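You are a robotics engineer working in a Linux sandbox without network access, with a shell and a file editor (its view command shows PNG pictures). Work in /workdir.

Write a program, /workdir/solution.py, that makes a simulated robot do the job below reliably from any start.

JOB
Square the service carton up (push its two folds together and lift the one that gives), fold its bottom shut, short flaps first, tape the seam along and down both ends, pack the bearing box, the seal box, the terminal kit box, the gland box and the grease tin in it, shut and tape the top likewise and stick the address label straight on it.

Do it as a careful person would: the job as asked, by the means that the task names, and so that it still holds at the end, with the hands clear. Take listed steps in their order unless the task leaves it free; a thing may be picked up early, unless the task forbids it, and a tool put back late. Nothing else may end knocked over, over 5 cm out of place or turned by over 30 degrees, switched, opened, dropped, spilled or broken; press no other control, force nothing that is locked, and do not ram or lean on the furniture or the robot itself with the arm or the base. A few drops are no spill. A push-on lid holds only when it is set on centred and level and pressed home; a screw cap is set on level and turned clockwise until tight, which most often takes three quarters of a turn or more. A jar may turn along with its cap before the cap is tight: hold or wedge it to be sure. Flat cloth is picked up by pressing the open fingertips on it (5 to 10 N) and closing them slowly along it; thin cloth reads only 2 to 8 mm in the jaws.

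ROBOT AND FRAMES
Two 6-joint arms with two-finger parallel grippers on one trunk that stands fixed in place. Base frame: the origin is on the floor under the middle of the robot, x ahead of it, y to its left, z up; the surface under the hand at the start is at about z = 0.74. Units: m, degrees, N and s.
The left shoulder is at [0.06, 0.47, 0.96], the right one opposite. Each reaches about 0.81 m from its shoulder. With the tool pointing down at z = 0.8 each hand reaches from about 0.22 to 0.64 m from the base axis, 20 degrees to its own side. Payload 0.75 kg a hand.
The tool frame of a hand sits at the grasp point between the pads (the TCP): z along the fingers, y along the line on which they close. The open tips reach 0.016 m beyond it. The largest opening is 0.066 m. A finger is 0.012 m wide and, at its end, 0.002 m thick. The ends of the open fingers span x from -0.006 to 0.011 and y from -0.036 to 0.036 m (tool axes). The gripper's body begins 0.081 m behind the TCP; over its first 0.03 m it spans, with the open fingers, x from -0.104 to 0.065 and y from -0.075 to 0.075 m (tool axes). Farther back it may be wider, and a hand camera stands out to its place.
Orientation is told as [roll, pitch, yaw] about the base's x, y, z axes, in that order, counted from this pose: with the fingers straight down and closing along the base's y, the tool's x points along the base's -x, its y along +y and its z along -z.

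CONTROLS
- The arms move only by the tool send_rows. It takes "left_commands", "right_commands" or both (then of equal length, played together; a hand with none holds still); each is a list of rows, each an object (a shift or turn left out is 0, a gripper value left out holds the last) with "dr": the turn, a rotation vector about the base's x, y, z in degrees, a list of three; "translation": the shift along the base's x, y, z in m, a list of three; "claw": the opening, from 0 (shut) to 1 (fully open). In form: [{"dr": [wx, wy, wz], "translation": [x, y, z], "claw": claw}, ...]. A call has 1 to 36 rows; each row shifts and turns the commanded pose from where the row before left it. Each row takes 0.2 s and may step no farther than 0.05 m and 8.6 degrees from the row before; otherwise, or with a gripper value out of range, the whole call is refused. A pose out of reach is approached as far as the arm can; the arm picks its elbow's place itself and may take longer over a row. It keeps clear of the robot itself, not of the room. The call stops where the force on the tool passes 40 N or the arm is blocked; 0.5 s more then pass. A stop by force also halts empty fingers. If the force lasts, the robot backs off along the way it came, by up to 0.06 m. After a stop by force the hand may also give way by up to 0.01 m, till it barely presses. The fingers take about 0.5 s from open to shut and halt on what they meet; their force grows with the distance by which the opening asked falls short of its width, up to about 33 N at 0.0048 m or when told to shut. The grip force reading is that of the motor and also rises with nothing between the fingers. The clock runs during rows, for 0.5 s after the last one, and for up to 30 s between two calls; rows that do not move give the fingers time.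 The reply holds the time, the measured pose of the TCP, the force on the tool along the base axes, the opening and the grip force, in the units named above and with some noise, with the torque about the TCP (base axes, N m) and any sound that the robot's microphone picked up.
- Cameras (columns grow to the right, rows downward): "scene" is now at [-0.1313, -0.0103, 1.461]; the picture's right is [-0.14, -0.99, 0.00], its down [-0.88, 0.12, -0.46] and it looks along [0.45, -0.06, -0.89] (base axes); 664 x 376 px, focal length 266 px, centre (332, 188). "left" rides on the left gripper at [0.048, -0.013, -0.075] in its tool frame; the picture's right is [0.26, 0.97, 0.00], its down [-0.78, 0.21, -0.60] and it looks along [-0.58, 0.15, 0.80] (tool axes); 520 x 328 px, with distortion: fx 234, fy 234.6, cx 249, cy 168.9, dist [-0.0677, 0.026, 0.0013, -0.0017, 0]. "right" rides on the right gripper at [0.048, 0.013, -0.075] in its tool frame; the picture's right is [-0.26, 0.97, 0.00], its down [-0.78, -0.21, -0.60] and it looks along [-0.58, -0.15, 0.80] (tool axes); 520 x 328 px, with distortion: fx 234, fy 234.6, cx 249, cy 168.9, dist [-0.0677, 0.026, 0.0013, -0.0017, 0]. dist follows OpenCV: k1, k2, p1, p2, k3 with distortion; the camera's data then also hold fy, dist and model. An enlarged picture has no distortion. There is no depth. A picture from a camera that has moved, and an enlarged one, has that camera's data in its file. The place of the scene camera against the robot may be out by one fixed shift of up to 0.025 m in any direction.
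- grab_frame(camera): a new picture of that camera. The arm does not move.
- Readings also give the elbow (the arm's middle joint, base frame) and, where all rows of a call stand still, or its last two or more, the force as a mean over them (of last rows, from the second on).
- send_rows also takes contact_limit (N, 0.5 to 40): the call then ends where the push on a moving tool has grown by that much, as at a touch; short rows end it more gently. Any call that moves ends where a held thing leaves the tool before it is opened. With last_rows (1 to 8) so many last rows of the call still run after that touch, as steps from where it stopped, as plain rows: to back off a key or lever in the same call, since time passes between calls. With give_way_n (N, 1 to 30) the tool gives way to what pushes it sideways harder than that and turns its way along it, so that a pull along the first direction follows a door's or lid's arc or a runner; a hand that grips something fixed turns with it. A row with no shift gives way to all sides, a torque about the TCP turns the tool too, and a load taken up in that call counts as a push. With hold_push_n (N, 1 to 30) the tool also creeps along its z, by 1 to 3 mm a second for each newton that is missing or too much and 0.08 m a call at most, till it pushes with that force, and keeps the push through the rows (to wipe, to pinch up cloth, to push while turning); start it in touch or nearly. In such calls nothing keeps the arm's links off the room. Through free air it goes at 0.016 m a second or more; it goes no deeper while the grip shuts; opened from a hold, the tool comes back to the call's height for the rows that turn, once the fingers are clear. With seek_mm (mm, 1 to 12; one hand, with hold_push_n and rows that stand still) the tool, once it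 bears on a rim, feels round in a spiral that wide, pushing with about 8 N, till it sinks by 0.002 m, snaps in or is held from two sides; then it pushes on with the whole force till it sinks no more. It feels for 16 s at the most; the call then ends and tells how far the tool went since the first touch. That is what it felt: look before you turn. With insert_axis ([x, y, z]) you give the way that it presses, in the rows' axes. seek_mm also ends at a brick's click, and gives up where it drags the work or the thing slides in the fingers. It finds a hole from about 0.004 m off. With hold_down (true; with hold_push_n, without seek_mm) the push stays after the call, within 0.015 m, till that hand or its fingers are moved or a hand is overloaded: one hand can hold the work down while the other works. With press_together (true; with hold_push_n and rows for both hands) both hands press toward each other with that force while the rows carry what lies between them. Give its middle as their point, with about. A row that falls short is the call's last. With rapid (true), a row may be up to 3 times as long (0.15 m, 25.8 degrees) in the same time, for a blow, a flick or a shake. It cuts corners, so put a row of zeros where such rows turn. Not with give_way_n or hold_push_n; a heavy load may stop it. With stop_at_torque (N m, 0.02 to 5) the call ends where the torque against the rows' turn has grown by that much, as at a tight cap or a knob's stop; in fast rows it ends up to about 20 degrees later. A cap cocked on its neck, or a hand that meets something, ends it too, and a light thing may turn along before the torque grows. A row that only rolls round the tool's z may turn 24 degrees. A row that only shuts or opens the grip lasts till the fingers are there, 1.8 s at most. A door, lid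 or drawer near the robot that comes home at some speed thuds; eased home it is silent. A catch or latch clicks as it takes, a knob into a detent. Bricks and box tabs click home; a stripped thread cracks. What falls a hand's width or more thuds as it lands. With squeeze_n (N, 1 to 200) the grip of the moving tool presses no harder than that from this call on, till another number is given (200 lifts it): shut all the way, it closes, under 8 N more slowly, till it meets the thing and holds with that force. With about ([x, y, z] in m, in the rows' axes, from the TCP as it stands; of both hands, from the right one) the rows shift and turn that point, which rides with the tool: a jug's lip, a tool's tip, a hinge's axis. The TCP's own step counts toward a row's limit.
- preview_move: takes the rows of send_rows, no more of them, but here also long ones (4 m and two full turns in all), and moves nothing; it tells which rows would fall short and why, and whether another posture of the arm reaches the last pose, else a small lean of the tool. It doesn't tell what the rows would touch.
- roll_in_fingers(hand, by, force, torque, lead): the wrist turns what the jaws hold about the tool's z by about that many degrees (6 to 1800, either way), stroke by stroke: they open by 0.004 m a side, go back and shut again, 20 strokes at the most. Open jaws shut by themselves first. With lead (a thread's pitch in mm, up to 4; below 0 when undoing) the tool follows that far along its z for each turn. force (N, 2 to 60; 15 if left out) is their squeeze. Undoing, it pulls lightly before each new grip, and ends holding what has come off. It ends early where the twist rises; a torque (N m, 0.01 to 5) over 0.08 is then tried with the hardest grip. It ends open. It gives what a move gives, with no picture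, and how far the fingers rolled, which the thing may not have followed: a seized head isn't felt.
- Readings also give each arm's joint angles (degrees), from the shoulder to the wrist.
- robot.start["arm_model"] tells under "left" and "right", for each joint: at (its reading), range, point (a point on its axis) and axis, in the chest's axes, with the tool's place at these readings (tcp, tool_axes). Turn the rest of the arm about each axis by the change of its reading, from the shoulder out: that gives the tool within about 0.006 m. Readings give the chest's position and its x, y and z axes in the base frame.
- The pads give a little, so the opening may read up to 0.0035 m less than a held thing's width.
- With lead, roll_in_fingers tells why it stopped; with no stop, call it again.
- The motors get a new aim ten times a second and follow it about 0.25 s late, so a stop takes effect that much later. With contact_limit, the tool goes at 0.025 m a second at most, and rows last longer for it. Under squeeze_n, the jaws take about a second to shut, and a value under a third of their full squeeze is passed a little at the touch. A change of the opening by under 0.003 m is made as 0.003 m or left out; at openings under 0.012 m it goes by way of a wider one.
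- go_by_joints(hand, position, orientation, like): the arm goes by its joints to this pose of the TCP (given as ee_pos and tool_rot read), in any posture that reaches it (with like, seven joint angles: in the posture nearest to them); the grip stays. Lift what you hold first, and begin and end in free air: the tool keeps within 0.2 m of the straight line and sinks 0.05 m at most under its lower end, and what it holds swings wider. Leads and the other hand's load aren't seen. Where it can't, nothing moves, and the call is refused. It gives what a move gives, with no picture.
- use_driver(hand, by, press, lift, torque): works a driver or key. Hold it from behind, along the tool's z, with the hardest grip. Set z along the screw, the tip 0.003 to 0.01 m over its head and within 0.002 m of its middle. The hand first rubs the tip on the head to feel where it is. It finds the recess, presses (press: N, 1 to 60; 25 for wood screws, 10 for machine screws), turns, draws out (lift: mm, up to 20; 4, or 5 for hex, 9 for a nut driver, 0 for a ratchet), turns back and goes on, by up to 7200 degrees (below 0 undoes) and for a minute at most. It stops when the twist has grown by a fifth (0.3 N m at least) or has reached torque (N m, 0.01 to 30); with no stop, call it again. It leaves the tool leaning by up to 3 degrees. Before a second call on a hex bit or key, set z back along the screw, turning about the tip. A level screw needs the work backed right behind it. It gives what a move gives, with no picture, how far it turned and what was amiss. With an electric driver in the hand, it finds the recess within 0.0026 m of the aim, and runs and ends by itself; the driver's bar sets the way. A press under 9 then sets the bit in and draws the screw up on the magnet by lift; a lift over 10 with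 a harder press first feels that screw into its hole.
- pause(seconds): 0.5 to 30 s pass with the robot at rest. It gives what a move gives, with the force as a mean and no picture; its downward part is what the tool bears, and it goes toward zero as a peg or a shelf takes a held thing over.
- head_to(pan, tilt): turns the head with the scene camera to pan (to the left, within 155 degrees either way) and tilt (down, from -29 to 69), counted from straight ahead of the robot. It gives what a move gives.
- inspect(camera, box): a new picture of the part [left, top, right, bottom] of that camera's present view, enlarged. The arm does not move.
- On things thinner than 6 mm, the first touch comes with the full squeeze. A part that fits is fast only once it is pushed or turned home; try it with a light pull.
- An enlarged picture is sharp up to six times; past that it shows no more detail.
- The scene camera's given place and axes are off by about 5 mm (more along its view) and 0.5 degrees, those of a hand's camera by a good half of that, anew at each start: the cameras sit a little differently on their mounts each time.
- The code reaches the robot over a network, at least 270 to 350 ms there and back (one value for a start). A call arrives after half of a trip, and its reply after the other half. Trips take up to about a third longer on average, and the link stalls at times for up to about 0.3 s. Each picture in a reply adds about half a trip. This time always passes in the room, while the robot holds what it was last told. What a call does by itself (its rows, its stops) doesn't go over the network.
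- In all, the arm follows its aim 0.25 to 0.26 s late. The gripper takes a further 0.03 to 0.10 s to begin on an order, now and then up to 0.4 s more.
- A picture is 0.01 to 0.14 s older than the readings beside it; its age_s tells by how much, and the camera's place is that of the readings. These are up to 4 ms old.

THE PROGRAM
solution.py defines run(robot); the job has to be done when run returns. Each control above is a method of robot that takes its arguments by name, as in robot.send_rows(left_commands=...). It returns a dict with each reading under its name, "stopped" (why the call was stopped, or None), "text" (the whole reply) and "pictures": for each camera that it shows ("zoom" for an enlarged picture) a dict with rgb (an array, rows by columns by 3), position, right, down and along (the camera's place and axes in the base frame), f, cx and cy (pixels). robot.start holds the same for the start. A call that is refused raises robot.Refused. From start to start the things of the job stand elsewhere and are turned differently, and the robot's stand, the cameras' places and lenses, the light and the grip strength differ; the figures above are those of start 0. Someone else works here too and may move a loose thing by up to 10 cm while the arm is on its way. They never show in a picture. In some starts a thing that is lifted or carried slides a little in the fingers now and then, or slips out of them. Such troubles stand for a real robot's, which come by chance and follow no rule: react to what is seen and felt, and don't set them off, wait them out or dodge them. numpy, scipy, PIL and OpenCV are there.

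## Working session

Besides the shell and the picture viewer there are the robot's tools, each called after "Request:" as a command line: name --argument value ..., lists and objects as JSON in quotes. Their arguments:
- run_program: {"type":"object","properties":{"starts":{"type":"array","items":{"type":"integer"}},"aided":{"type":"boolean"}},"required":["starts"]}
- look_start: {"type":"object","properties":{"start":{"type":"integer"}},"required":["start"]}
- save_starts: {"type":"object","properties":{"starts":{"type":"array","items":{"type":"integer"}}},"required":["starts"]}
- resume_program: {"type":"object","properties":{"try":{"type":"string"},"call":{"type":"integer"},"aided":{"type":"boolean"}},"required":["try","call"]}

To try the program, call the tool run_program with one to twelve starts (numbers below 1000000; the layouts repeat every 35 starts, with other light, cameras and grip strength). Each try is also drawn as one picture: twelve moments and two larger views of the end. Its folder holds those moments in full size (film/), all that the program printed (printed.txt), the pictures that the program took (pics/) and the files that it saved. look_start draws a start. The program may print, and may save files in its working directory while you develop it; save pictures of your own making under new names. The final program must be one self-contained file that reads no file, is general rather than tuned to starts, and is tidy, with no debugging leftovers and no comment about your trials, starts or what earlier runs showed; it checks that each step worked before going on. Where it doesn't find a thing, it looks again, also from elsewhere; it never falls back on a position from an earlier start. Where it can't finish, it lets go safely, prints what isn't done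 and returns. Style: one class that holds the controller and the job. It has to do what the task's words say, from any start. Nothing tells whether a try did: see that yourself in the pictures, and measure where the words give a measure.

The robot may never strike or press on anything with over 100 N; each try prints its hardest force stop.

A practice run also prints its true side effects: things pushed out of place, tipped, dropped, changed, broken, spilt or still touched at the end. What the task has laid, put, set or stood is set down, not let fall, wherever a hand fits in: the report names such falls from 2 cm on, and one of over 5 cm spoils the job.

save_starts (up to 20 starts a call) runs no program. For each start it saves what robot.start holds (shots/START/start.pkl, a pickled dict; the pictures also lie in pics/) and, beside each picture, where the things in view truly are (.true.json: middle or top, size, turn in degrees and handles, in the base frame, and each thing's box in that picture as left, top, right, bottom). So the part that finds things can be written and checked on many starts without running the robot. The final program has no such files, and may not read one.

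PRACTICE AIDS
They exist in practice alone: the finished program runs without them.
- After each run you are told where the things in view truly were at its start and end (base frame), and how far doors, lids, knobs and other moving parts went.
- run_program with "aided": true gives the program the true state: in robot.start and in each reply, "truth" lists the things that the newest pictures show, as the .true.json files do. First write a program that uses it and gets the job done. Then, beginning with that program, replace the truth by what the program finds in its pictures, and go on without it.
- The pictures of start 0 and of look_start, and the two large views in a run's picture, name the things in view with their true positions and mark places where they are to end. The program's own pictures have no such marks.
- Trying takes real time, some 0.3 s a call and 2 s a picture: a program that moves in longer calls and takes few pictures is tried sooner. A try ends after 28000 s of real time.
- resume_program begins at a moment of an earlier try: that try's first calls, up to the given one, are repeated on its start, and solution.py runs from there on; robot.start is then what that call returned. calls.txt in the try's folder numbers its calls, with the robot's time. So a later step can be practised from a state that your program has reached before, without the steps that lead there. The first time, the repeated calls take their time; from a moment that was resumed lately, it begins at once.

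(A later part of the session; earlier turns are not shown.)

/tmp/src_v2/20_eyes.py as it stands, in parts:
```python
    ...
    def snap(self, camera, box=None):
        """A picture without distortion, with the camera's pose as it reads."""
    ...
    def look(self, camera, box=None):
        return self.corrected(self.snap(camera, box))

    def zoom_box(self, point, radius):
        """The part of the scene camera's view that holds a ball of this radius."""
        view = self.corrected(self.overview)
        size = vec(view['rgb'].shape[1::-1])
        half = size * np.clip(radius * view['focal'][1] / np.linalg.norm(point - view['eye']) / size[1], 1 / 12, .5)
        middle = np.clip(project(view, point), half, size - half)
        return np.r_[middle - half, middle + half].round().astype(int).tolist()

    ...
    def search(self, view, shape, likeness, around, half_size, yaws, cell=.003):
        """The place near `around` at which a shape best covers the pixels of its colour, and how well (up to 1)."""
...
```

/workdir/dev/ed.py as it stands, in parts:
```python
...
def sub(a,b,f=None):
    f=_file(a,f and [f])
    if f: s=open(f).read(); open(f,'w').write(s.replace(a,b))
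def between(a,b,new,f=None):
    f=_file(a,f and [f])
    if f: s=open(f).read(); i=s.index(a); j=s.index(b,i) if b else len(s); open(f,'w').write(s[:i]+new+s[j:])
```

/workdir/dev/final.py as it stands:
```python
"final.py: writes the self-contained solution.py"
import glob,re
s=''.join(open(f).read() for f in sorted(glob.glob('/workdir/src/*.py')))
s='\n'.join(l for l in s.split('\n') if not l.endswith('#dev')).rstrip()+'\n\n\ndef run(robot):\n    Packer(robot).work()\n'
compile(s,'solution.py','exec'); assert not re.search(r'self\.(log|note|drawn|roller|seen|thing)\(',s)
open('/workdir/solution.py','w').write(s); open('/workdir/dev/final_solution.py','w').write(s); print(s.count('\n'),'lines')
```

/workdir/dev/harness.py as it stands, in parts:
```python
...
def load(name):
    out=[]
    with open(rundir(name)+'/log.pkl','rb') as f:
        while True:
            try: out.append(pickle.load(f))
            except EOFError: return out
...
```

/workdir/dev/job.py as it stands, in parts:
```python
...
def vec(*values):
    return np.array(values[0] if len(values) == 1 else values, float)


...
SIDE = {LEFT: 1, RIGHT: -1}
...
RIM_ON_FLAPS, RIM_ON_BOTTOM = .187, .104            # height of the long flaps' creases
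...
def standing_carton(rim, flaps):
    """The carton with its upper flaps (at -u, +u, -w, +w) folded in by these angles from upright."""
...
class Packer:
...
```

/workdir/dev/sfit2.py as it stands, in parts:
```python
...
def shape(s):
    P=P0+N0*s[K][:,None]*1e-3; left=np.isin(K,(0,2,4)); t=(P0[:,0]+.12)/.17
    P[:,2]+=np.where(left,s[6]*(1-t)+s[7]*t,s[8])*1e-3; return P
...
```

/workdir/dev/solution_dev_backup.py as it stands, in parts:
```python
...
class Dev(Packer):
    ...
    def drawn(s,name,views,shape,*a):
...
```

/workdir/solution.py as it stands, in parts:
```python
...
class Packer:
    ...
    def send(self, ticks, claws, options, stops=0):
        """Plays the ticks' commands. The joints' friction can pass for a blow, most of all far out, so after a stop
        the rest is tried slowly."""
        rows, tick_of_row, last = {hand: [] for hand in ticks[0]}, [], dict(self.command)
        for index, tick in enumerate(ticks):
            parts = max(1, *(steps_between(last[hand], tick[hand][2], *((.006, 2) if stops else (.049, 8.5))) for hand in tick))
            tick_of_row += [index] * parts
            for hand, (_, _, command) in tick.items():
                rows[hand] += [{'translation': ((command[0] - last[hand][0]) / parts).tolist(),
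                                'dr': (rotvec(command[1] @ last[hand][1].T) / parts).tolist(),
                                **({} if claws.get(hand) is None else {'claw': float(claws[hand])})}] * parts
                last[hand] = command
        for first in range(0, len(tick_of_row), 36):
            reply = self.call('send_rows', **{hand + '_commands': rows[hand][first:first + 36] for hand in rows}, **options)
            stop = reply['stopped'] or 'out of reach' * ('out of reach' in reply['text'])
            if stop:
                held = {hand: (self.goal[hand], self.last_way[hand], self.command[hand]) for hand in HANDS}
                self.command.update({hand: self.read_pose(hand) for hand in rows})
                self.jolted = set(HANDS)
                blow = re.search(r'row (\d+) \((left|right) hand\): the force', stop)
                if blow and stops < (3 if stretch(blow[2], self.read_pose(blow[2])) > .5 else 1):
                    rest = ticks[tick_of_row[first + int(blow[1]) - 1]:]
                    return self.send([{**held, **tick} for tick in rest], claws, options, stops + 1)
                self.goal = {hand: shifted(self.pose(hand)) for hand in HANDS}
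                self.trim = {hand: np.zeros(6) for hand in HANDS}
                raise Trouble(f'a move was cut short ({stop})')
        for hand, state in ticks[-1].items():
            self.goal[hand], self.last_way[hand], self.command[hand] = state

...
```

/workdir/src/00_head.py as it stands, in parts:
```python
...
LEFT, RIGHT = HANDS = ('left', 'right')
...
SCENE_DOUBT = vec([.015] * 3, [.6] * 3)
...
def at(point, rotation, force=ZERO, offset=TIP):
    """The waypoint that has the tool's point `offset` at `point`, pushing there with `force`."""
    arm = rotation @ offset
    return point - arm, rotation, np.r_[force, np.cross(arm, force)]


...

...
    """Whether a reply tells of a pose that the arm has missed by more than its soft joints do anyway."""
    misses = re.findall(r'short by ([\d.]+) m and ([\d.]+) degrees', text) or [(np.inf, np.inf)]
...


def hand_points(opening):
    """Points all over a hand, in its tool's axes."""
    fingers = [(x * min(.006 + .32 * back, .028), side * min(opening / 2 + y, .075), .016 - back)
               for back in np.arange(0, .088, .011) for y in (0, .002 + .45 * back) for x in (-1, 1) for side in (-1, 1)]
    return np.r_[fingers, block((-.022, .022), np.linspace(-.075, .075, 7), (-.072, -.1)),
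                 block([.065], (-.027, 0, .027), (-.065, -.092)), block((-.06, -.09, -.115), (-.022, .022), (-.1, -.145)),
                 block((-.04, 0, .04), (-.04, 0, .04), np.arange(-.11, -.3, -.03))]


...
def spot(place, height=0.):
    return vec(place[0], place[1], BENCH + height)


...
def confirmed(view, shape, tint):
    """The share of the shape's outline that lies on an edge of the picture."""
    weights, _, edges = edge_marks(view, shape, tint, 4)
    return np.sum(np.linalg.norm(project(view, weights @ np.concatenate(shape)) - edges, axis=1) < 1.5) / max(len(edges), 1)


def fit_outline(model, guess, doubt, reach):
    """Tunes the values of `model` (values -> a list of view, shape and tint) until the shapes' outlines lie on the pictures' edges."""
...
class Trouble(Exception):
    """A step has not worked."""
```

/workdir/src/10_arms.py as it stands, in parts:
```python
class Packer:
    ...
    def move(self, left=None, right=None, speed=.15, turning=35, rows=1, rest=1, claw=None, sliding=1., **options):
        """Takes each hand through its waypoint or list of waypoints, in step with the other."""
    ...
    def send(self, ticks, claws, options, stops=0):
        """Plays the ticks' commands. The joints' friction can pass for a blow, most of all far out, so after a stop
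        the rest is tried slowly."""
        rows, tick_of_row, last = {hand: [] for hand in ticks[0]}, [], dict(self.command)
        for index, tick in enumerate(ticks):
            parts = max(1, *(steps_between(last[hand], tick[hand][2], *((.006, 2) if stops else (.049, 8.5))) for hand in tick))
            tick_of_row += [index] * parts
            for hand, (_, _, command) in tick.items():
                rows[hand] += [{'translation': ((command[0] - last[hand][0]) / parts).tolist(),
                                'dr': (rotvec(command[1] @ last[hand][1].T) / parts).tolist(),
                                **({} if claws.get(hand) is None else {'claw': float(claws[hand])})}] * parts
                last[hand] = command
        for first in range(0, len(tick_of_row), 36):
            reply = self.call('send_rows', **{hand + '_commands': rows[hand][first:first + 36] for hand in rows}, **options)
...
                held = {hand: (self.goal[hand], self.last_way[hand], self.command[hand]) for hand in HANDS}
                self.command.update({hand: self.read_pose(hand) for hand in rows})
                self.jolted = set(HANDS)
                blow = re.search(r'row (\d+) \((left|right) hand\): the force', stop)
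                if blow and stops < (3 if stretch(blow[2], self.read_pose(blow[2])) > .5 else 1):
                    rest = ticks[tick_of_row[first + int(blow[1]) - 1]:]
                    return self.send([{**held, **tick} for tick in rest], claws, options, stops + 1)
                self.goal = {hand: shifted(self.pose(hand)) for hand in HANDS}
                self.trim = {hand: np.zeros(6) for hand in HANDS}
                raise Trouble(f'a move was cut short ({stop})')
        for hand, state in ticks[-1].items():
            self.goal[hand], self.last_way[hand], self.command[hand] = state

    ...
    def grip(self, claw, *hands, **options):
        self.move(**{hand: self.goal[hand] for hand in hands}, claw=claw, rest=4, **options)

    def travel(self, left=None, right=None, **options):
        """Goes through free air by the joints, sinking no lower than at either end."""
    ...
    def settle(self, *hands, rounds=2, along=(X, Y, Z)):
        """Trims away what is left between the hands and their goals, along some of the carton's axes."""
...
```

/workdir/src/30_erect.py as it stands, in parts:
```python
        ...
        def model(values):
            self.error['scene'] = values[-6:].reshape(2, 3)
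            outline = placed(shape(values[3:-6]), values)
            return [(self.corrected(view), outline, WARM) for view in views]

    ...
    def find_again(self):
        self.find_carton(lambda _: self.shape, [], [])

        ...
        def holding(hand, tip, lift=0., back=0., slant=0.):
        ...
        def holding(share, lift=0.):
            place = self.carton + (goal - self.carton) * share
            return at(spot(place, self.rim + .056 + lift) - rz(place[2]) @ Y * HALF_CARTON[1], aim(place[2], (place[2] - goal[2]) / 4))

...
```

```bash
cd /workdir && cp dev/final_v3.py solution.py && PYTHONPATH=dev python3 - <<'E'
from ed import *
sub("""            stop = reply['stopped'] or 'out of reach' * ('out of reach' in reply['text'])
            if stop:
""", """            if 'out of reach' in reply['text']:
                self.jolted.update(rows)
            if stop := reply['stopped'] or 'out of reach' * falls_short(reply['text']):
""")
sub("""def hand_points(opening):
""", """def falls_short(text):
    \"\"\"Whether a reply tells of a pose that the arm has missed by more than its soft joints do anyway.\"\"\"
    misses = re.findall(r'short by ([\\d.]+) m and ([\\d.]+) degrees', text) or [(np.inf, np.inf)]
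    return 'out of reach' in text and any(float(metres) > .005 or float(degrees) > 6 for metres, degrees in misses)


def hand_points(opening):
""")
E
sed -n 39,72p src/30_erect.py; grep -n "def search(" -A24 src/20_eyes.py; grep -n "def turn_lengthwise" -A24 src/30_erect.py; cat src/60_close.py; grep -n "^def vec" -A3 src/00_head.py
```

```text
    def find_carton(self, shape, guess, doubt, hands=HANDS):
        """Updates the carton's place from the lookouts, and gives the values that set its shape.

        The hands' cameras are the surer ones, so the scene camera's error is tuned along with it.
        """
        def model(values):
            self.error['scene'] = values[-6:].reshape(2, 3)
            outline = placed(shape(values[3:-6]), values)
            return [(self.corrected(view), outline, WARM) for view in views]

        self.park(*hands)
        scene_error, fits = self.error['scene'], []
        for reach in (20, 35):
            views = [self.snap('scene', self.zoom_box(spot(self.carton, .1), .22)), *map(self.snap, hands)]
            values = self.carton
            for pixels in (reach, 20):      # a fit from afar finds the place, but may leave the shape amiss
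                values = fit_outline(model, np.r_[values[:3], guess, scene_error.ravel()],
                                     np.r_[.02, .02, 6, doubt, SCENE_DOUBT.ravel() * .4], pixels)
            shares = sorted(confirmed(*sight) for sight in model(values))
            self.drawn('carton', [sight[0] for sight in model(values)], model(values)[0][1], values[:-6], shares)  #dev
            fits.append((shares[1], values))
            if shares[1] > .5:
                break
            self.error['scene'] = scene_error
            self.carton = self.search(self.look('scene'), shape(guess), tan, self.carton, (.2, .2),
                                      self.carton[2] + np.arange(-40, 41, 4))[0]
        match, values = max(fits, key=lambda fit: fit[0])
        if match < .35:
            raise Trouble('the carton is not seen as it should be')
        self.carton, self.shape, self.match = values[:3], shape(values[3:-6]), match
        self.error['scene'] = values[-6:].reshape(2, 3)
        return values[3:-6]

    def find_again(self):
41:    def search(self, view, shape, likeness, around, half_size, yaws, cell=.003):
42-        """The place near `around` at which a shape best covers the pixels of its colour, and how well (up to 1)."""
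43-        height = max(part[:, 2].max() for part in shape)
44-        xs, ys = (middle + np.arange(-half, half, cell) for middle, half in zip(around, half_size))
45-        ground = np.dstack([*np.meshgrid(xs, ys, indexing='ij'), np.full((len(xs), len(ys)), BENCH + height)])
46-        score = np.nan_to_num(likeness(self.balanced(view, sample(view['rgb'], project(view, ground))))).astype('f4')
47-        half, best = int(max(np.abs(part).max() for part in shape) * 1.3 / cell) + 12, (-1, None)
48-        for yaw in yaws:
49-            rays = np.concatenate(placed(shape, (*around[:2], yaw))) - view['eye']
50-            hits = view['eye'] + rays * (BENCH + height - view['eye'][2]) / rays[:, 2:]
51-            inside = silhouette((hits[:, :2] - around[:2])[:, ::-1] / cell + half, shape, (2 * half + 1,) * 2)[0]
52-            border = cv2.dilate(inside, np.ones((7, 7))) - inside
53-            match = cv2.filter2D(score, -1, inside / inside.sum() - border / border.sum(), borderType=cv2.BORDER_CONSTANT)
54-            i, j = np.unravel_index(match.argmax(), match.shape)
55-            best = max(best, (match[i, j], (xs[i], ys[j], yaw)))
56-        return vec(best[1]), best[0]
57-
58-    def balanced(self, view, colours):
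59-        """Colours as multiples of the bench's."""
60-        seen = sample(view['rgb'], project(view, block(np.arange(.32, .62, .01), np.arange(-.5, .5, .01), [BENCH])))
61-        seen = seen[seen.max(1) > np.nanmedian(seen.max(1)) / 2]
62-        tinge = np.ptp(seen, axis=1) / seen.max(1)
63-        return colours / np.median(seen[tinge <= np.percentile(tinge, 40)], 0)
64-
65-    def search_print(self, view, item, around, half_size, cell=.002):
390:    def turn_lengthwise(self):
391-        """Takes the carton by its front flap and turns it till the seam points away from the robot."""
392-        def holding(share, lift=0.):
393-            place = self.carton + (goal - self.carton) * share
394-            return at(spot(place, self.rim + .056 + lift) - rz(place[2]) @ Y * HALF_CARTON[1], aim(place[2], (place[2] - goal[2]) / 4))
395-
396-        goal = self.taping_place()
397-        for _ in range(3):
398-            self.travel(right=holding(0, .05), claw=.7)
399-            self.settle(RIGHT)
400-            self.move(right=holding(0), speed=.06)
401-            self.grip(0, RIGHT)
402-            self.move(right=[holding(share, .004) for share in np.linspace(0, 1, 7)], speed=.05, turning=25)
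403-            self.move(right=holding(1))
404-            self.settle(RIGHT)
405-            self.grip(.6, RIGHT)
406-            self.move(right=holding(1, .06))
407-            self.carton = goal
408-            self.find_standing(90, 0, 5)
409-            if np.all(np.abs(self.carton - goal) < (.012, .015, 4)):
410-                return
411-        raise Trouble('the carton does not stay where it is put')
412-
413-    def fold_long_flaps(self):
414-        """Folds one after the other, each while the other hand backs the carton up.

    # ---- Closing and labelling ----

    def close_front_flap(self):
        """Turns the carton to where both hands reach its short flaps, and bends the front flap upright again."""
        self.find_standing(0, (AJAR, 0), 8)
        self.take_long_flaps()
        self.slide_to(vec(max(.355, self.edge + .065), self.site[1] + .01, -60))
        self.bend_front_flap((10, 20), 2)
        self.leave_long_flaps()
        self.find_standing(0, 0, 6)

    def fold_short_top_flaps(self):
        self.fold_short_flaps(146)
        self.find_standing(90, 0, 5)

    def turn_back(self):
        self.take_long_flaps()
        self.slide_to(self.taping_place())
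        self.leave_long_flaps()
        self.find_standing(90, 0, 5)
19:def vec(*values):
20-    return np.array(values[0] if len(values) == 1 else values, float)
21-
22-
```

```bash
cd /workdir && PYTHONPATH=dev python3 - <<'E'
from ed import *
between("""        scene_error, fits = self.error['scene'], []
""", """    def find_again(self):""", """        scene_error, fits = self.error['scene'], []
        for spread, enough in ((0, .5), (40, .35), (80, .45)):      # where it is expected, then at more and more turns
            values = self.carton
            if spread:
                values = self.search(self.look('scene'), shape(guess), tan, values, (.2, .2),
                                     values[2] + np.arange(-spread, spread + 1, 4))[0]
            views = [self.snap('scene', self.zoom_box(spot(values, .1), .22)), *map(self.snap, hands)]
            for pixels in (35 if spread else 20, 20):       # a fit from afar finds the place, but may leave the shape amiss
                values = fit_outline(model, np.r_[values[:3], guess, scene_error.ravel()],
                                     np.r_[.02, .02, 6, doubt, SCENE_DOUBT.ravel() * .4], pixels)
            shares = sorted(confirmed(*sight) for sight in model(values))
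            self.drawn('carton', [sight[0] for sight in model(values)], model(values)[0][1], values[:-6], shares)  #dev
            fits.append((shares[1], values))
            match, values = max(fits, key=lambda fit: fit[0])
            if match > enough:
                self.carton, self.shape, self.match = values[:3], shape(values[3:-6]), match
                self.error['scene'] = values[-6:].reshape(2, 3)
                return values[3:-6]
            self.error['scene'] = scene_error
        raise Trouble('the carton is not seen as it should be')

""")
sub("""            place = self.carton + (goal - self.carton) * share
            return at(spot(place, self.rim + .056""", """            place = start + (goal - start) * share
            return at(spot(place, self.rim + .056""")
sub("""        for _ in range(3):
            self.travel(right=holding(0, .05), claw=.7)
            self.settle(RIGHT)
            self.move(right=holding(0), speed=.06)
            self.grip(0, RIGHT)
""", """        for _ in range(3):
            start = self.carton
            self.travel(right=holding(0, .05), claw=.7)
            self.settle(RIGHT)
            self.move(right=holding(0), speed=.06)
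            self.grip(0, RIGHT)
            self.carton = goal
""")
sub("""            self.move(right=holding(1, .06))
            self.carton = goal
""", """            self.move(right=holding(1, .06))
""")
E
dev/build.sh; sed -n 1,40p src/20_eyes.py; cat runs/127_start130/pics/266_scene.json | head -c 600; sed -n 68,76p src/30_erect.py
```

```text
    # ---- The cameras ----

    def snap(self, camera, box=None):
        """A picture without distortion, with the camera's pose as it reads."""
        reply = self.call('inspect', camera=camera, box=box) if box else self.call('grab_frame', camera=camera)
        picture, = reply['pictures'].values()
        view = dict(camera=camera, rgb=picture['rgb'].astype('f4'), eye=vec(picture['position']),
                    axes=np.c_[picture['right'], picture['down'], picture['along']],
                    focal=vec(picture['f'], picture.get('fy', picture['f'])), centre=vec(picture['cx'], picture['cy']))
        if picture.get('dist') is not None:
            lens = np.r_[np.c_[np.diag(view['focal']), view['centre']], [Z]]
            maps = cv2.initUndistortRectifyMap(lens, vec(picture['dist']), None, lens, view['rgb'].shape[1::-1], cv2.CV_32F)
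            view['rgb'] = sample(view['rgb'], np.dstack(maps))
        if camera in HANDS:
            point, rotation = self.read_pose(camera)
            view.update(joints=inverse(camera, (point, rotation), self.bend[camera]),
                        eye=(view['eye'] - point) @ rotation, axes=rotation.T @ view['axes'])
        return view

    def corrected(self, view):
        camera = view['camera']
        point, rotation = self.true_pose(camera, view['joints']) if camera in HANDS else (ZERO, np.eye(3))
        shift, turn = self.error[camera][2:4] if camera in HANDS else self.error[camera]
        return dict(view, eye=point + rotation @ (view['eye'] + shift), axes=rotation @ spin(turn) @ view['axes'])

    def look(self, camera, box=None):
        return self.corrected(self.snap(camera, box))

    def zoom_box(self, point, radius):
        """The part of the scene camera's view that holds a ball of this radius."""
        view = self.corrected(self.overview)
        size = vec(view['rgb'].shape[1::-1])
        half = size * np.clip(radius * view['focal'][1] / np.linalg.norm(point - view['eye']) / size[1], 1 / 12, .5)
        middle = np.clip(project(view, point), half, size - half)
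        return np.r_[middle - half, middle + half].round().astype(int).tolist()

    def zoom(self, point, radius):
        return self.corrected(self.snap('scene', self.zoom_box(point, radius)))

{"position": [-0.1185, -0.0001, 1.4723], "right": [-0.001, -1.0, 0.0], "down": [-0.8186, 0.0008, -0.5743], "along": [0.5743, -0.0006, -0.8186], "f": 247.1, "cx": 332.0, "cy": 188.0, "age_s": 0.049}            self.error['scene'] = scene_error
        raise Trouble('the carton is not seen as it should be')

    def find_again(self):
        self.find_carton(lambda _: self.shape, [], [])

    def find_tipped(self, place, find):
        """Finds the carton at the place that it has been tipped over to. In doubt, it is also looked for as it was before."""
        def sighting(place, shape, find):
```

```bash
cd /workdir && python3 - <<'E'
import sys,json; sys.path.insert(0,'/workdir/dev')
from job import *
print(falls_short("right hand out of reach, approached as far as the arm can: row 1 (row 1: the arm can't take that pose from this posture; short by 0.0 m and 3.0 degrees)"), falls_short('t: 1'), falls_short('out of reach x'), falls_short('out of reach short by 0.012 m and 0.0 degrees'))
class R:
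    start={h+k:v for h in HANDS for k,v in(('_ee_pos',[.3,.3*SIDE[h],1.05]),('_tool_rot',[0,0,0]))}
    class Refused(Exception): pass
    def grab_frame(camera):
        p=json.load(open('runs/127_start130/pics/266_scene.json')); p['rgb']=cv2.imread('runs/127_start130/pics/266_scene.png')[:,:,::-1]
        return {'pictures':{'scene':p},'text':'','stopped':None}
s=Packer(R); v=s.look('scene'); shape=standing_carton(RIM_ON_FLAPS,[90,90,0,0])
for sp in (40,80): print(sp,s.search(v,shape,tan,vec(.35,-.02,-90),(.2,.2),-90+np.arange(-sp,sp+1,4)))
E
python3 dev/final.py && python3 -m py_compile solution.py && grep -nE "#dev|\.log\(|\.note\(|self\.seen|self\.drawn|[^_]open\(" solution.py; wc -l solution.py; cp solution.py dev/final_v4.py; awk 'length>135' solution.py | wc -l
```

```text
False False True True
40 (array([ 3.51e-01, -3.10e-02, -1.26e+02]), np.float32(0.56728405))
80 (array([  0.372,  -0.061, -34.   ]), np.float32(0.6470912))
2065 lines
2065 solution.py
2
```

Request:
run_program --starts '[165,104,105,110,122]'

```text
start 165: the program ran to its end; ended at 1865 s after 877 calls; force stops 0; side effects: none; picture: runs/129_start165/film.png
truly, at the start (base frame, m): bearing box middle [0.378, 0.214, 0.757], turned -71.0 degrees; service carton inside top [0.274, 0.006, 0.828], turned -73.0 degrees; seal box middle [0.271, 0.331, 0.752], turned -99.0 degrees; terminal kit box middle [0.552, 0.015, 0.758], turned -1.0 degrees; gland box middle [0.451, 0.311, 0.756], turned -73.0 degrees; grease tin middle [0.261, -0.359, 0.758], turned -73.0 degrees; address label middle [0.555, 0.289, 0.815], turned -75.0 degrees; service carton back wall middle [0.367, -0.143, 0.752], turned to 178.0 degrees (shut 90.0, open 0.0); service carton back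 bottom flap middle [0.277, -0.17, 0.752], turned to 0.0 degrees (shut 90.0, open 0.0); service carton back top flap middle [0.456, -0.115, 0.752], turned to 0.0 degrees (shut 90.0, open 0.0); service carton left wall middle [0.306, 0.053, 0.749], turned to 2.0 degrees (shut 90.0, open 0.0); service carton front bottom flap middle [0.227, -0.008, 0.742], turned to 0.0 degrees (shut 90.0, open 0.0); service carton front top flap middle [0.406, 0.048, 0.742], turned to 0.0 degrees (shut 90.0, open 0.0); service carton left bottom flap middle [0.22, 0.027, 0.749], turned to 0.0 degrees (shut 90.0, open 0.0); service carton left top flap middle [0.392, 0.08, 0.749], turned to 0.0 degrees (shut 90.0, open 0.0); red tape gun middle [0.481, -0.372, 0.769], turned 17.0 degrees
truly, at the end (base frame, m): service carton middle [0.391, -0.096, 0.798], turned -156.0 degrees; bearing box middle [0.383, 0.029, 0.766], turned -67.0 degrees; service carton inside top [0.355, -0.019, 0.751], turned -156.0 degrees; seal box middle [0.285, -0.093, 0.763], turned -146.0 degrees; terminal kit box middle [0.553, -0.037, 0.758], turned 2.0 degrees; gland box middle [0.451, 0.311, 0.756], turned -73.0 degrees; grease tin middle [0.261, -0.359, 0.758], turned -73.0 degrees; address label middle [0.555, 0.289, 0.815], turned -75.0 degrees; service carton front top flap middle [0.402, -0.121, 0.881], turned to -42.9 degrees (shut 90.0, open 0.0); service carton back top flap middle [0.309, 0.066, 0.886], turned to -6.9 degrees (shut 90.0, open 0.0); service carton right top flap middle [0.24, -0.067, 0.885], turned to 0.0 degrees (shut 90.0, open 0.0); service carton left top flap middle [0.461, 0.035, 0.885], turned to 0.0 degrees (shut 90.0, open 0.0); service carton right wall middle [0.241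, -0.069, 0.795], turned to 87.7 degrees (shut 90.0, open 0.0); service carton back wall middle [0.313, 0.059, 0.792], turned to 92.3 degrees (shut 90.0, open 0.0); red tape gun middle [0.484, -0.371, 0.769], turned 20.0 degrees; service carton right bottom flap middle [0.28, -0.051, 0.748], turned to 89.7 degrees (shut 90.0, open 0.0)
truly, parts that move: service carton back wall turns from 90 (shut) to 0 (open) degrees: 178 at the start, 45 to 178 on the way, 92.3 at the end; service carton back bottom flap turns from 90 (shut) to 0 (open) degrees: 0 at the start, 0 to 90.3 on the way, 89.1 at the end; service carton back top flap turns from 90 (shut) to 0 (open) degrees: 0 at the start, -27 to 3.2 on the way, -6.9 at the end; service carton left wall turns from 90 (shut) to 0 (open) degrees: 2 at the start, 2 to 135 on the way, 87.7 at the end; service carton front bottom flap turns from 90 (shut) to 0 (open) degrees: 0 at the start, -0.9 to 90.3 on the way, 88.2 at the end; service carton front top flap turns from 90 (shut) to 0 (open) degrees: 0 at the start, -74.2 to 5.5 on the way, -42.9 at the end; service carton left bottom flap turns from 90 (shut) to 0 (open) degrees: 0 at the start, -39.3 to 151.8 on the way, 89.7 at the end; service carton left top flap turns from 90 (shut) to 0 (open) degrees: 0 at the start, 0 to 0 on the way, 0 at the end
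minal kit box.
Trying to pick up the terminal kit box: the hand cannot get at the terminal kit box.
Trying to pick up the terminal kit box: the hand cannot get at the terminal kit box.
Trying to pack the terminal kit box: the terminal kit box cannot be picked up.
Trying to pick up the terminal kit box: the hand cannot get at the terminal kit box.
Trying to pick up the terminal kit box: the hand cannot get at the terminal kit box.
Trying to pick up the terminal kit box: the hand cannot get at the terminal kit box.
Trying to pick up the terminal kit box: the hand cannot get at the terminal kit box.
Trying to pick up the terminal kit box: the hand cannot get at the terminal kit box.
Trying to pick up the terminal kit box: the hand cannot get at the terminal kit box.
Trying to pick up the terminal kit box: the hand cannot get at the terminal kit box.
Trying to pack the terminal kit box: the terminal kit box cannot be picked up.
Trying to pick up the terminal kit box: the hand cannot get at the terminal kit box.
Trying to pick up the terminal kit box: the hand cannot get at the terminal kit box.
Trying to pick up the terminal kit box: the hand cannot get at the terminal kit box.
Trying to pick up the terminal kit box: the hand cannot get at the terminal kit box.
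Trying to pick up the terminal kit box: the hand cannot get at the terminal kit box.
Trying to pick up the terminal kit box: the hand cannot get at the terminal kit box.
Trying to pick up the terminal kit box: the hand cannot get at the terminal kit box.
Trying to pack the terminal kit box: the terminal kit box cannot be picked up.
Trying to pick up the terminal kit box: the hand cannot get at the terminal kit box.
Trying to pick up the terminal kit box: the hand cannot get at the terminal kit box.
Trying to pick up the terminal kit box: the hand cannot get at the terminal kit box.
Trying to pick up the terminal kit box: the hand cannot get at the terminal kit box.
Trying to pick up the terminal kit box: the hand cannot get at the terminal kit box.
Trying to pick up the terminal kit box: the hand cannot get at the terminal kit box.
Trying to pick up the terminal kit box: the hand cannot get at the terminal kit box.
Trying to pack the terminal kit box: the terminal kit box cannot be picked up.
Not done: pack the terminal kit box; pack the gland box; pack the grease tin; bend the front flap up again; fold the short top flaps; turn the carton back; fold the long top flaps; tape the top; stick the label on

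start 104: the program ran to its end; ended at 1928 s after 932 calls; force stops 0; side effects: none; picture: runs/129_start104/film.png
truly, at the start (base frame, m): service carton middle [0.445, 0.026, 0.742], turned -81.0 degrees; bearing box middle [0.337, 0.225, 0.757], turned -116.0 degrees; service carton inside top [0.401, 0.019, 0.828], turned -81.0 degrees; seal box middle [0.311, 0.338, 0.752], turned -3.0 degrees; terminal kit box middle [0.477, 0.366, 0.758], turned 80.0 degrees; gland box middle [0.466, 0.24, 0.756], turned -66.0 degrees; grease tin middle [0.325, -0.289, 0.758], turned -103.0 degrees; address label middle [0.578, 0.283, 0.815], turned -85.0 degrees; service carton left bottom flap middle [0.351, 0.047, 0.749], turned to 0.0 degrees (shut 90.0, open 0.0); service carton front bottom flap middle [0.353, 0.011, 0.742], turned to 0.0 degrees (shut 90.0, open 0.0); service carton left wall middle [0.44, 0.06, 0.749], turned to 2.0 degrees (shut 90.0, open 0.0); service carton back bottom flap middle [0.378, -0.156, 0.752], turned to 0.0 degrees (shut 90.0, open 0.0); label feeder middle [0.604, 0.286, 0.777], turned -85.0 degrees; service carton left top flap middle [0.529, 0.074, 0.749], turned to 0.0 degrees (shut 90.0, open 0.0); service carton back wall middle [0.471, -0.142, 0.752], turned to 178.0 degrees (shut 90.0, open 0.0); service carton front top flap middle [0.538, 0.04, 0.742], turned to 0.0 degrees (shut 90.0, open 0.0)
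truly, at the end (base frame, m): service carton middle [0.315, -0.129, 0.792], turned 154.0 degrees; address label middle [0.335, -0.087, 0.845], turned -117.0 degrees; service carton front top flap middle [0.334, -0.091, 0.843], turned to 90.2 degrees (shut 90.0, open 0.0); service carton left top flap middle [0.427, -0.086, 0.839], turned to 89.9 degrees (shut 90.0, open 0.0); service carton right top flap middle [0.284, -0.02, 0.839], turned to 89.9 degrees (shut 90.0, open 0.0); service carton back top flap middle [0.378, -0.015, 0.843], turned to 89.9 degrees (shut 90.0, open 0.0); service carton left wall middle [0.465, -0.107, 0.792], turned to 92.1 degrees (shut 90.0, open 0.0); service carton front bottom flap middle [0.334, -0.091, 0.742], turned to 90.0 degrees (shut 90.0, open 0.0); service carton back wall middle [0.397, 0.024, 0.792], turned to 87.9 degrees (shut 90.0, open 0.0); service carton right wall middle [0.246, 0.001, 0.792], turned to 92.1 degrees (shut 90.0, open 0.0); red tape gun middle [0.473, -0.409, 0.769], turned 1.0 degrees
truly, parts that move: service carton left bottom flap turns from 90 (shut) to 0 (open) degrees: 0 at the start, -39.6 to 150.9 on the way, 89.7 at the end; service carton front bottom flap turns from 90 (shut) to 0 (open) degrees: 0 at the start, -0.7 to 90.3 on the way, 90 at the end; service carton left wall turns from 90 (shut) to 0 (open) degrees: 2 at the start, 2 to 135 on the way, 92.1 at the end; service carton back bottom flap turns from 90 (shut) to 0 (open) degrees: 0 at the start, 0 to 90.3 on the way, 90 at the end; service carton left top flap turns from 90 (shut) to 0 (open) degrees: 0 at the start, 0 to 131.7 on the way, 89.9 at the end; service carton back wall turns from 90 (shut) to 0 (open) degrees: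 178 at the start, 45 to 178 on the way, 87.9 at the end; service carton front top flap turns from 90 (shut) to 0 (open) degrees: 0 at the start, -73.2 to 90.3 on the way, 90.2 at the end; service carton back top flap turns from 90 (shut) to 0 (open) degrees: 0 at the start, -26.8 to 90.3 on the way, 89.9 at the end
The carton is packed, taped and labelled.

start 105: the program ran to its end; ended at 2102 s after 1010 calls; force stops 0; side effects: none; picture: runs/129_start105/film.png
truly, at the start (base frame, m): service carton middle [0.383, 0.018, 0.742], turned -87.0 degrees; bearing box middle [0.347, 0.21, 0.757], turned 73.0 degrees; service carton inside top [0.339, 0.016, 0.828], turned -87.0 degrees; seal box middle [0.31, 0.312, 0.752], turned -159.0 degrees; terminal kit box middle [0.528, 0.229, 0.758], turned 2.0 degrees; gland box middle [0.412, 0.328, 0.756], turned 60.0 degrees; grease tin middle [0.404, -0.306, 0.758], turned -88.0 degrees; address label middle [0.528, 0.359, 0.815], turned -75.0 degrees; service carton back bottom flap middle [0.298, -0.156, 0.752], turned to 0.0 degrees (shut 90.0, open 0.0); service carton back wall middle [0.392, -0.151, 0.752], turned to 178.0 degrees (shut 90.0, open 0.0); service carton front bottom flap middle [0.289, 0.013, 0.742], turned to 0.0 degrees (shut 90.0, open 0.0); service carton left bottom flap middle [0.291, 0.049, 0.749], turned to 0.0 degrees (shut 90.0, open 0.0); service carton left wall middle [0.381, 0.053, 0.749], turned to 2.0 degrees (shut 90.0, open 0.0); service carton back top flap middle [0.485, -0.147, 0.752], turned to 0.0 degrees (shut 90.0, open 0.0); service carton front top flap middle [0.477, 0.023, 0.742], turned to 0.0 degrees (shut 90.0, open 0.0); label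 feeder middle [0.554, 0.365, 0.777], turned -75.0 degrees
truly, at the end (base frame, m): service carton middle [0.307, -0.137, 0.792], turned 153.0 degrees; address label middle [0.327, -0.097, 0.845], turned -117.0 degrees; service carton front top flap middle [0.326, -0.098, 0.843], turned to 90.2 degrees (shut 90.0, open 0.0); service carton left top flap middle [0.418, -0.095, 0.839], turned to 89.9 degrees (shut 90.0, open 0.0); service carton right top flap middle [0.276, -0.026, 0.839], turned to 89.9 degrees (shut 90.0, open 0.0); service carton back top flap middle [0.368, -0.022, 0.843], turned to 89.8 degrees (shut 90.0, open 0.0); service carton left wall middle [0.456, -0.115, 0.792], turned to 91.0 degrees (shut 90.0, open 0.0); service carton right wall middle [0.238, -0.005, 0.792], turned to 91.0 degrees (shut 90.0, open 0.0); red tape gun middle [0.468, -0.398, 0.769], turned 9.0 degrees; service carton back wall middle [0.388, 0.017, 0.792], turned to 89.0 degrees (shut 90.0, open 0.0)
truly, parts that move: service carton back bottom flap turns from 90 (shut) to 0 (open) degrees: 0 at the start, 0 to 90.3 on the way, 90 at the end; service carton back wall turns from 90 (shut) to 0 (open) degrees: 178 at the start, 45 to 178 on the way, 89 at the end; service carton front bottom flap turns from 90 (shut) to 0 (open) degrees: 0 at the start, -1 to 90.3 on the way, 90 at the end; service carton left bottom flap turns from 90 (shut) to 0 (open) degrees: 0 at the start, -39.9 to 152.1 on the way, 89.8 at the end; service carton left wall turns from 90 (shut) to 0 (open) degrees: 2 at the start, 2 to 135 on the way, 91 at the end; service carton back top flap turns from 90 (shut) to 0 (open) degrees: 0 at the start, -28.5 to 90.3 on the way, 89.8 at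 the end; service carton front top flap turns from 90 (shut) to 0 (open) degrees: 0 at the start, -74.1 to 90.3 on the way, 90.2 at the end; service carton left top flap turns from 90 (shut) to 0 (open) degrees: 0 at the start, 0 to 131.6 on the way, 89.9 at the end
Trying to square the carton up: the fingers have not got down to the bench.
The carton is packed, taped and labelled.

start 110: the program ran to its end; ended at 1984 s after 965 calls; force stops 0; side effects: none; picture: runs/129_start110/film.png
truly, at the start (base frame, m): bearing box middle [0.411, 0.154, 0.757], turned 45.0 degrees; service carton inside top [0.393, -0.051, 0.828], turned -90.0 degrees; seal box middle [0.429, 0.295, 0.752], turned 166.0 degrees; terminal kit box middle [0.554, 0.199, 0.758], turned -22.0 degrees; gland box middle [0.598, 0.343, 0.756], turned 84.0 degrees; grease tin middle [0.47, -0.403, 0.758], turned -115.0 degrees; address label middle [0.664, 0.208, 0.815], turned -82.0 degrees; service carton back bottom flap middle [0.344, -0.221, 0.752], turned to 0.0 degrees (shut 90.0, open 0.0); service carton back wall middle [0.438, -0.221, 0.752], turned to 178.0 degrees (shut 90.0, open 0.0); service carton front bottom flap middle [0.344, -0.051, 0.742], turned to 0.0 degrees (shut 90.0, open 0.0); service carton back top flap middle [0.532, -0.221, 0.752], turned to 0.0 degrees (shut 90.0, open 0.0); service carton left bottom flap middle [0.348, -0.016, 0.749], turned to 0.0 degrees (shut 90.0, open 0.0); service carton left wall middle [0.438, -0.016, 0.749], turned to 2.0 degrees (shut 90.0, open 0.0); service carton front top flap middle [0.532, -0.051, 0.742], turned to 0.0 degrees (shut 90.0, open 0.0); service carton left top flap middle [0.528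, -0.016, 0.749], turned to 0.0 degrees (shut 90.0, open 0.0); red tape gun middle [0.521, -0.45, 0.769], turned 23.0 degrees
truly, at the end (base frame, m): service carton middle [0.335, -0.136, 0.792], turned 151.0 degrees; address label middle [0.357, -0.099, 0.845], turned -119.0 degrees; service carton front top flap middle [0.356, -0.098, 0.843], turned to 90.3 degrees (shut 90.0, open 0.0); service carton left top flap middle [0.447, -0.098, 0.839], turned to 90.0 degrees (shut 90.0, open 0.0); service carton right top flap middle [0.308, -0.024, 0.839], turned to 90.0 degrees (shut 90.0, open 0.0); service carton back top flap middle [0.4, -0.023, 0.843], turned to 89.9 degrees (shut 90.0, open 0.0); service carton left wall middle [0.485, -0.119, 0.792], turned to 91.0 degrees (shut 90.0, open 0.0); service carton right wall middle [0.271, -0.002, 0.792], turned to 91.0 degrees (shut 90.0, open 0.0); service carton back wall middle [0.421, 0.015, 0.792], turned to 89.0 degrees (shut 90.0, open 0.0)
truly, parts that move: service carton back bottom flap turns from 90 (shut) to 0 (open) degrees: 0 at the start, 0 to 90.3 on the way, 90 at the end; service carton back wall turns from 90 (shut) to 0 (open) degrees: 178 at the start, 45 to 178 on the way, 89 at the end; service carton front bottom flap turns from 90 (shut) to 0 (open) degrees: 0 at the start, -0.9 to 90.3 on the way, 90 at the end; service carton back top flap turns from 90 (shut) to 0 (open) degrees: 0 at the start, -29 to 90.3 on the way, 89.9 at the end; service carton left bottom flap turns from 90 (shut) to 0 (open) degrees: 0 at the start, -41.3 to 151.3 on the way, 89.7 at the end; service carton left wall turns from 90 (shut) to 0 (open) degrees: 2 at the start, 2 to 135 on the way, 91 at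 the end; service carton front top flap turns from 90 (shut) to 0 (open) degrees: 0 at the start, -73.9 to 90.3 on the way, 90.3 at the end; service carton left top flap turns from 90 (shut) to 0 (open) degrees: 0 at the start, 0 to 131.6 on the way, 90 at the end
The carton is packed, taped and labelled.

start 122: the program ran to its end; ended at 1890 s after 960 calls; force stops 0; side effects: none; picture: runs/129_start122/film.png
truly, at the start (base frame, m): service carton middle [0.333, 0.043, 0.742], turned -93.0 degrees; bearing box middle [0.266, 0.288, 0.757], turned -36.0 degrees; service carton inside top [0.289, 0.046, 0.828], turned -93.0 degrees; seal box middle [0.312, 0.442, 0.752], turned -83.0 degrees; terminal kit box middle [0.434, 0.249, 0.758], turned 91.0 degrees; gland box middle [0.402, 0.345, 0.756], turned 12.0 degrees; grease tin middle [0.242, -0.312, 0.758], turned -92.0 degrees; address label middle [0.551, 0.295, 0.815], turned -62.0 degrees; service carton front bottom flap middle [0.24, 0.048, 0.742], turned to 0.0 degrees (shut 90.0, open 0.0); service carton back wall middle [0.325, -0.126, 0.752], turned to 178.0 degrees (shut 90.0, open 0.0); service carton left wall middle [0.335, 0.078, 0.749], turned to 2.0 degrees (shut 90.0, open 0.0); service carton back bottom flap middle [0.231, -0.122, 0.752], turned to 0.0 degrees (shut 90.0, open 0.0); service carton left bottom flap middle [0.245, 0.083, 0.749], turned to 0.0 degrees (shut 90.0, open 0.0); service carton front top flap middle [0.427, 0.039, 0.742], turned to 0.0 degrees (shut 90.0, open 0.0); service carton left top flap middle [0.425, 0.074, 0.749], turned to 0.0 degrees (shut 90.0, open 0.0); service carton back top flap middle [0.419, -0.131, 0.752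], turned to 0.0 degrees (shut 90.0, open 0.0)
truly, at the end (base frame, m): service carton middle [0.307, -0.137, 0.792], turned 152.0 degrees; address label middle [0.331, -0.099, 0.845], turned -117.0 degrees; service carton front top flap middle [0.327, -0.098, 0.843], turned to 90.3 degrees (shut 90.0, open 0.0); service carton left top flap middle [0.421, -0.096, 0.839], turned to 90.0 degrees (shut 90.0, open 0.0); service carton right top flap middle [0.28, -0.026, 0.839], turned to 90.0 degrees (shut 90.0, open 0.0); service carton back top flap middle [0.373, -0.024, 0.843], turned to 89.9 degrees (shut 90.0, open 0.0); red tape gun middle [0.418, -0.365, 0.769], turned 15.0 degrees; service carton left wall middle [0.458, -0.118, 0.792], turned to 92.1 degrees (shut 90.0, open 0.0); service carton right wall middle [0.242, -0.005, 0.792], turned to 92.1 degrees (shut 90.0, open 0.0); service carton back wall middle [0.393, 0.014, 0.792], turned to 87.9 degrees (shut 90.0, open 0.0)
truly, parts that move: service carton front bottom flap turns from 90 (shut) to 0 (open) degrees: 0 at the start, -0.6 to 90.3 on the way, 90 at the end; service carton back wall turns from 90 (shut) to 0 (open) degrees: 178 at the start, 45 to 178 on the way, 87.9 at the end; service carton left wall turns from 90 (shut) to 0 (open) degrees: 2 at the start, 2 to 135 on the way, 92.1 at the end; service carton back bottom flap turns from 90 (shut) to 0 (open) degrees: 0 at the start, 0 to 90.4 on the way, 90 at the end; service carton left bottom flap turns from 90 (shut) to 0 (open) degrees: 0 at the start, -39.6 to 151.5 on the way, 89.7 at the end; service carton front top flap turns from 90 (shut) to 0 (open) degrees: 0 at the start, -73.3 to 90.3 on the way, 90.3 at the end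; service carton left top flap turns from 90 (shut) to 0 (open) degrees: 0 at the start, 0 to 131.7 on the way, 90 at the end; service carton back top flap turns from 90 (shut) to 0 (open) degrees: 0 at the start, -28.3 to 90.3 on the way, 89.9 at the end
Trying to pick up the terminal kit box: the terminal kit box is not where it was.
The carton is packed, taped and labelled.
```

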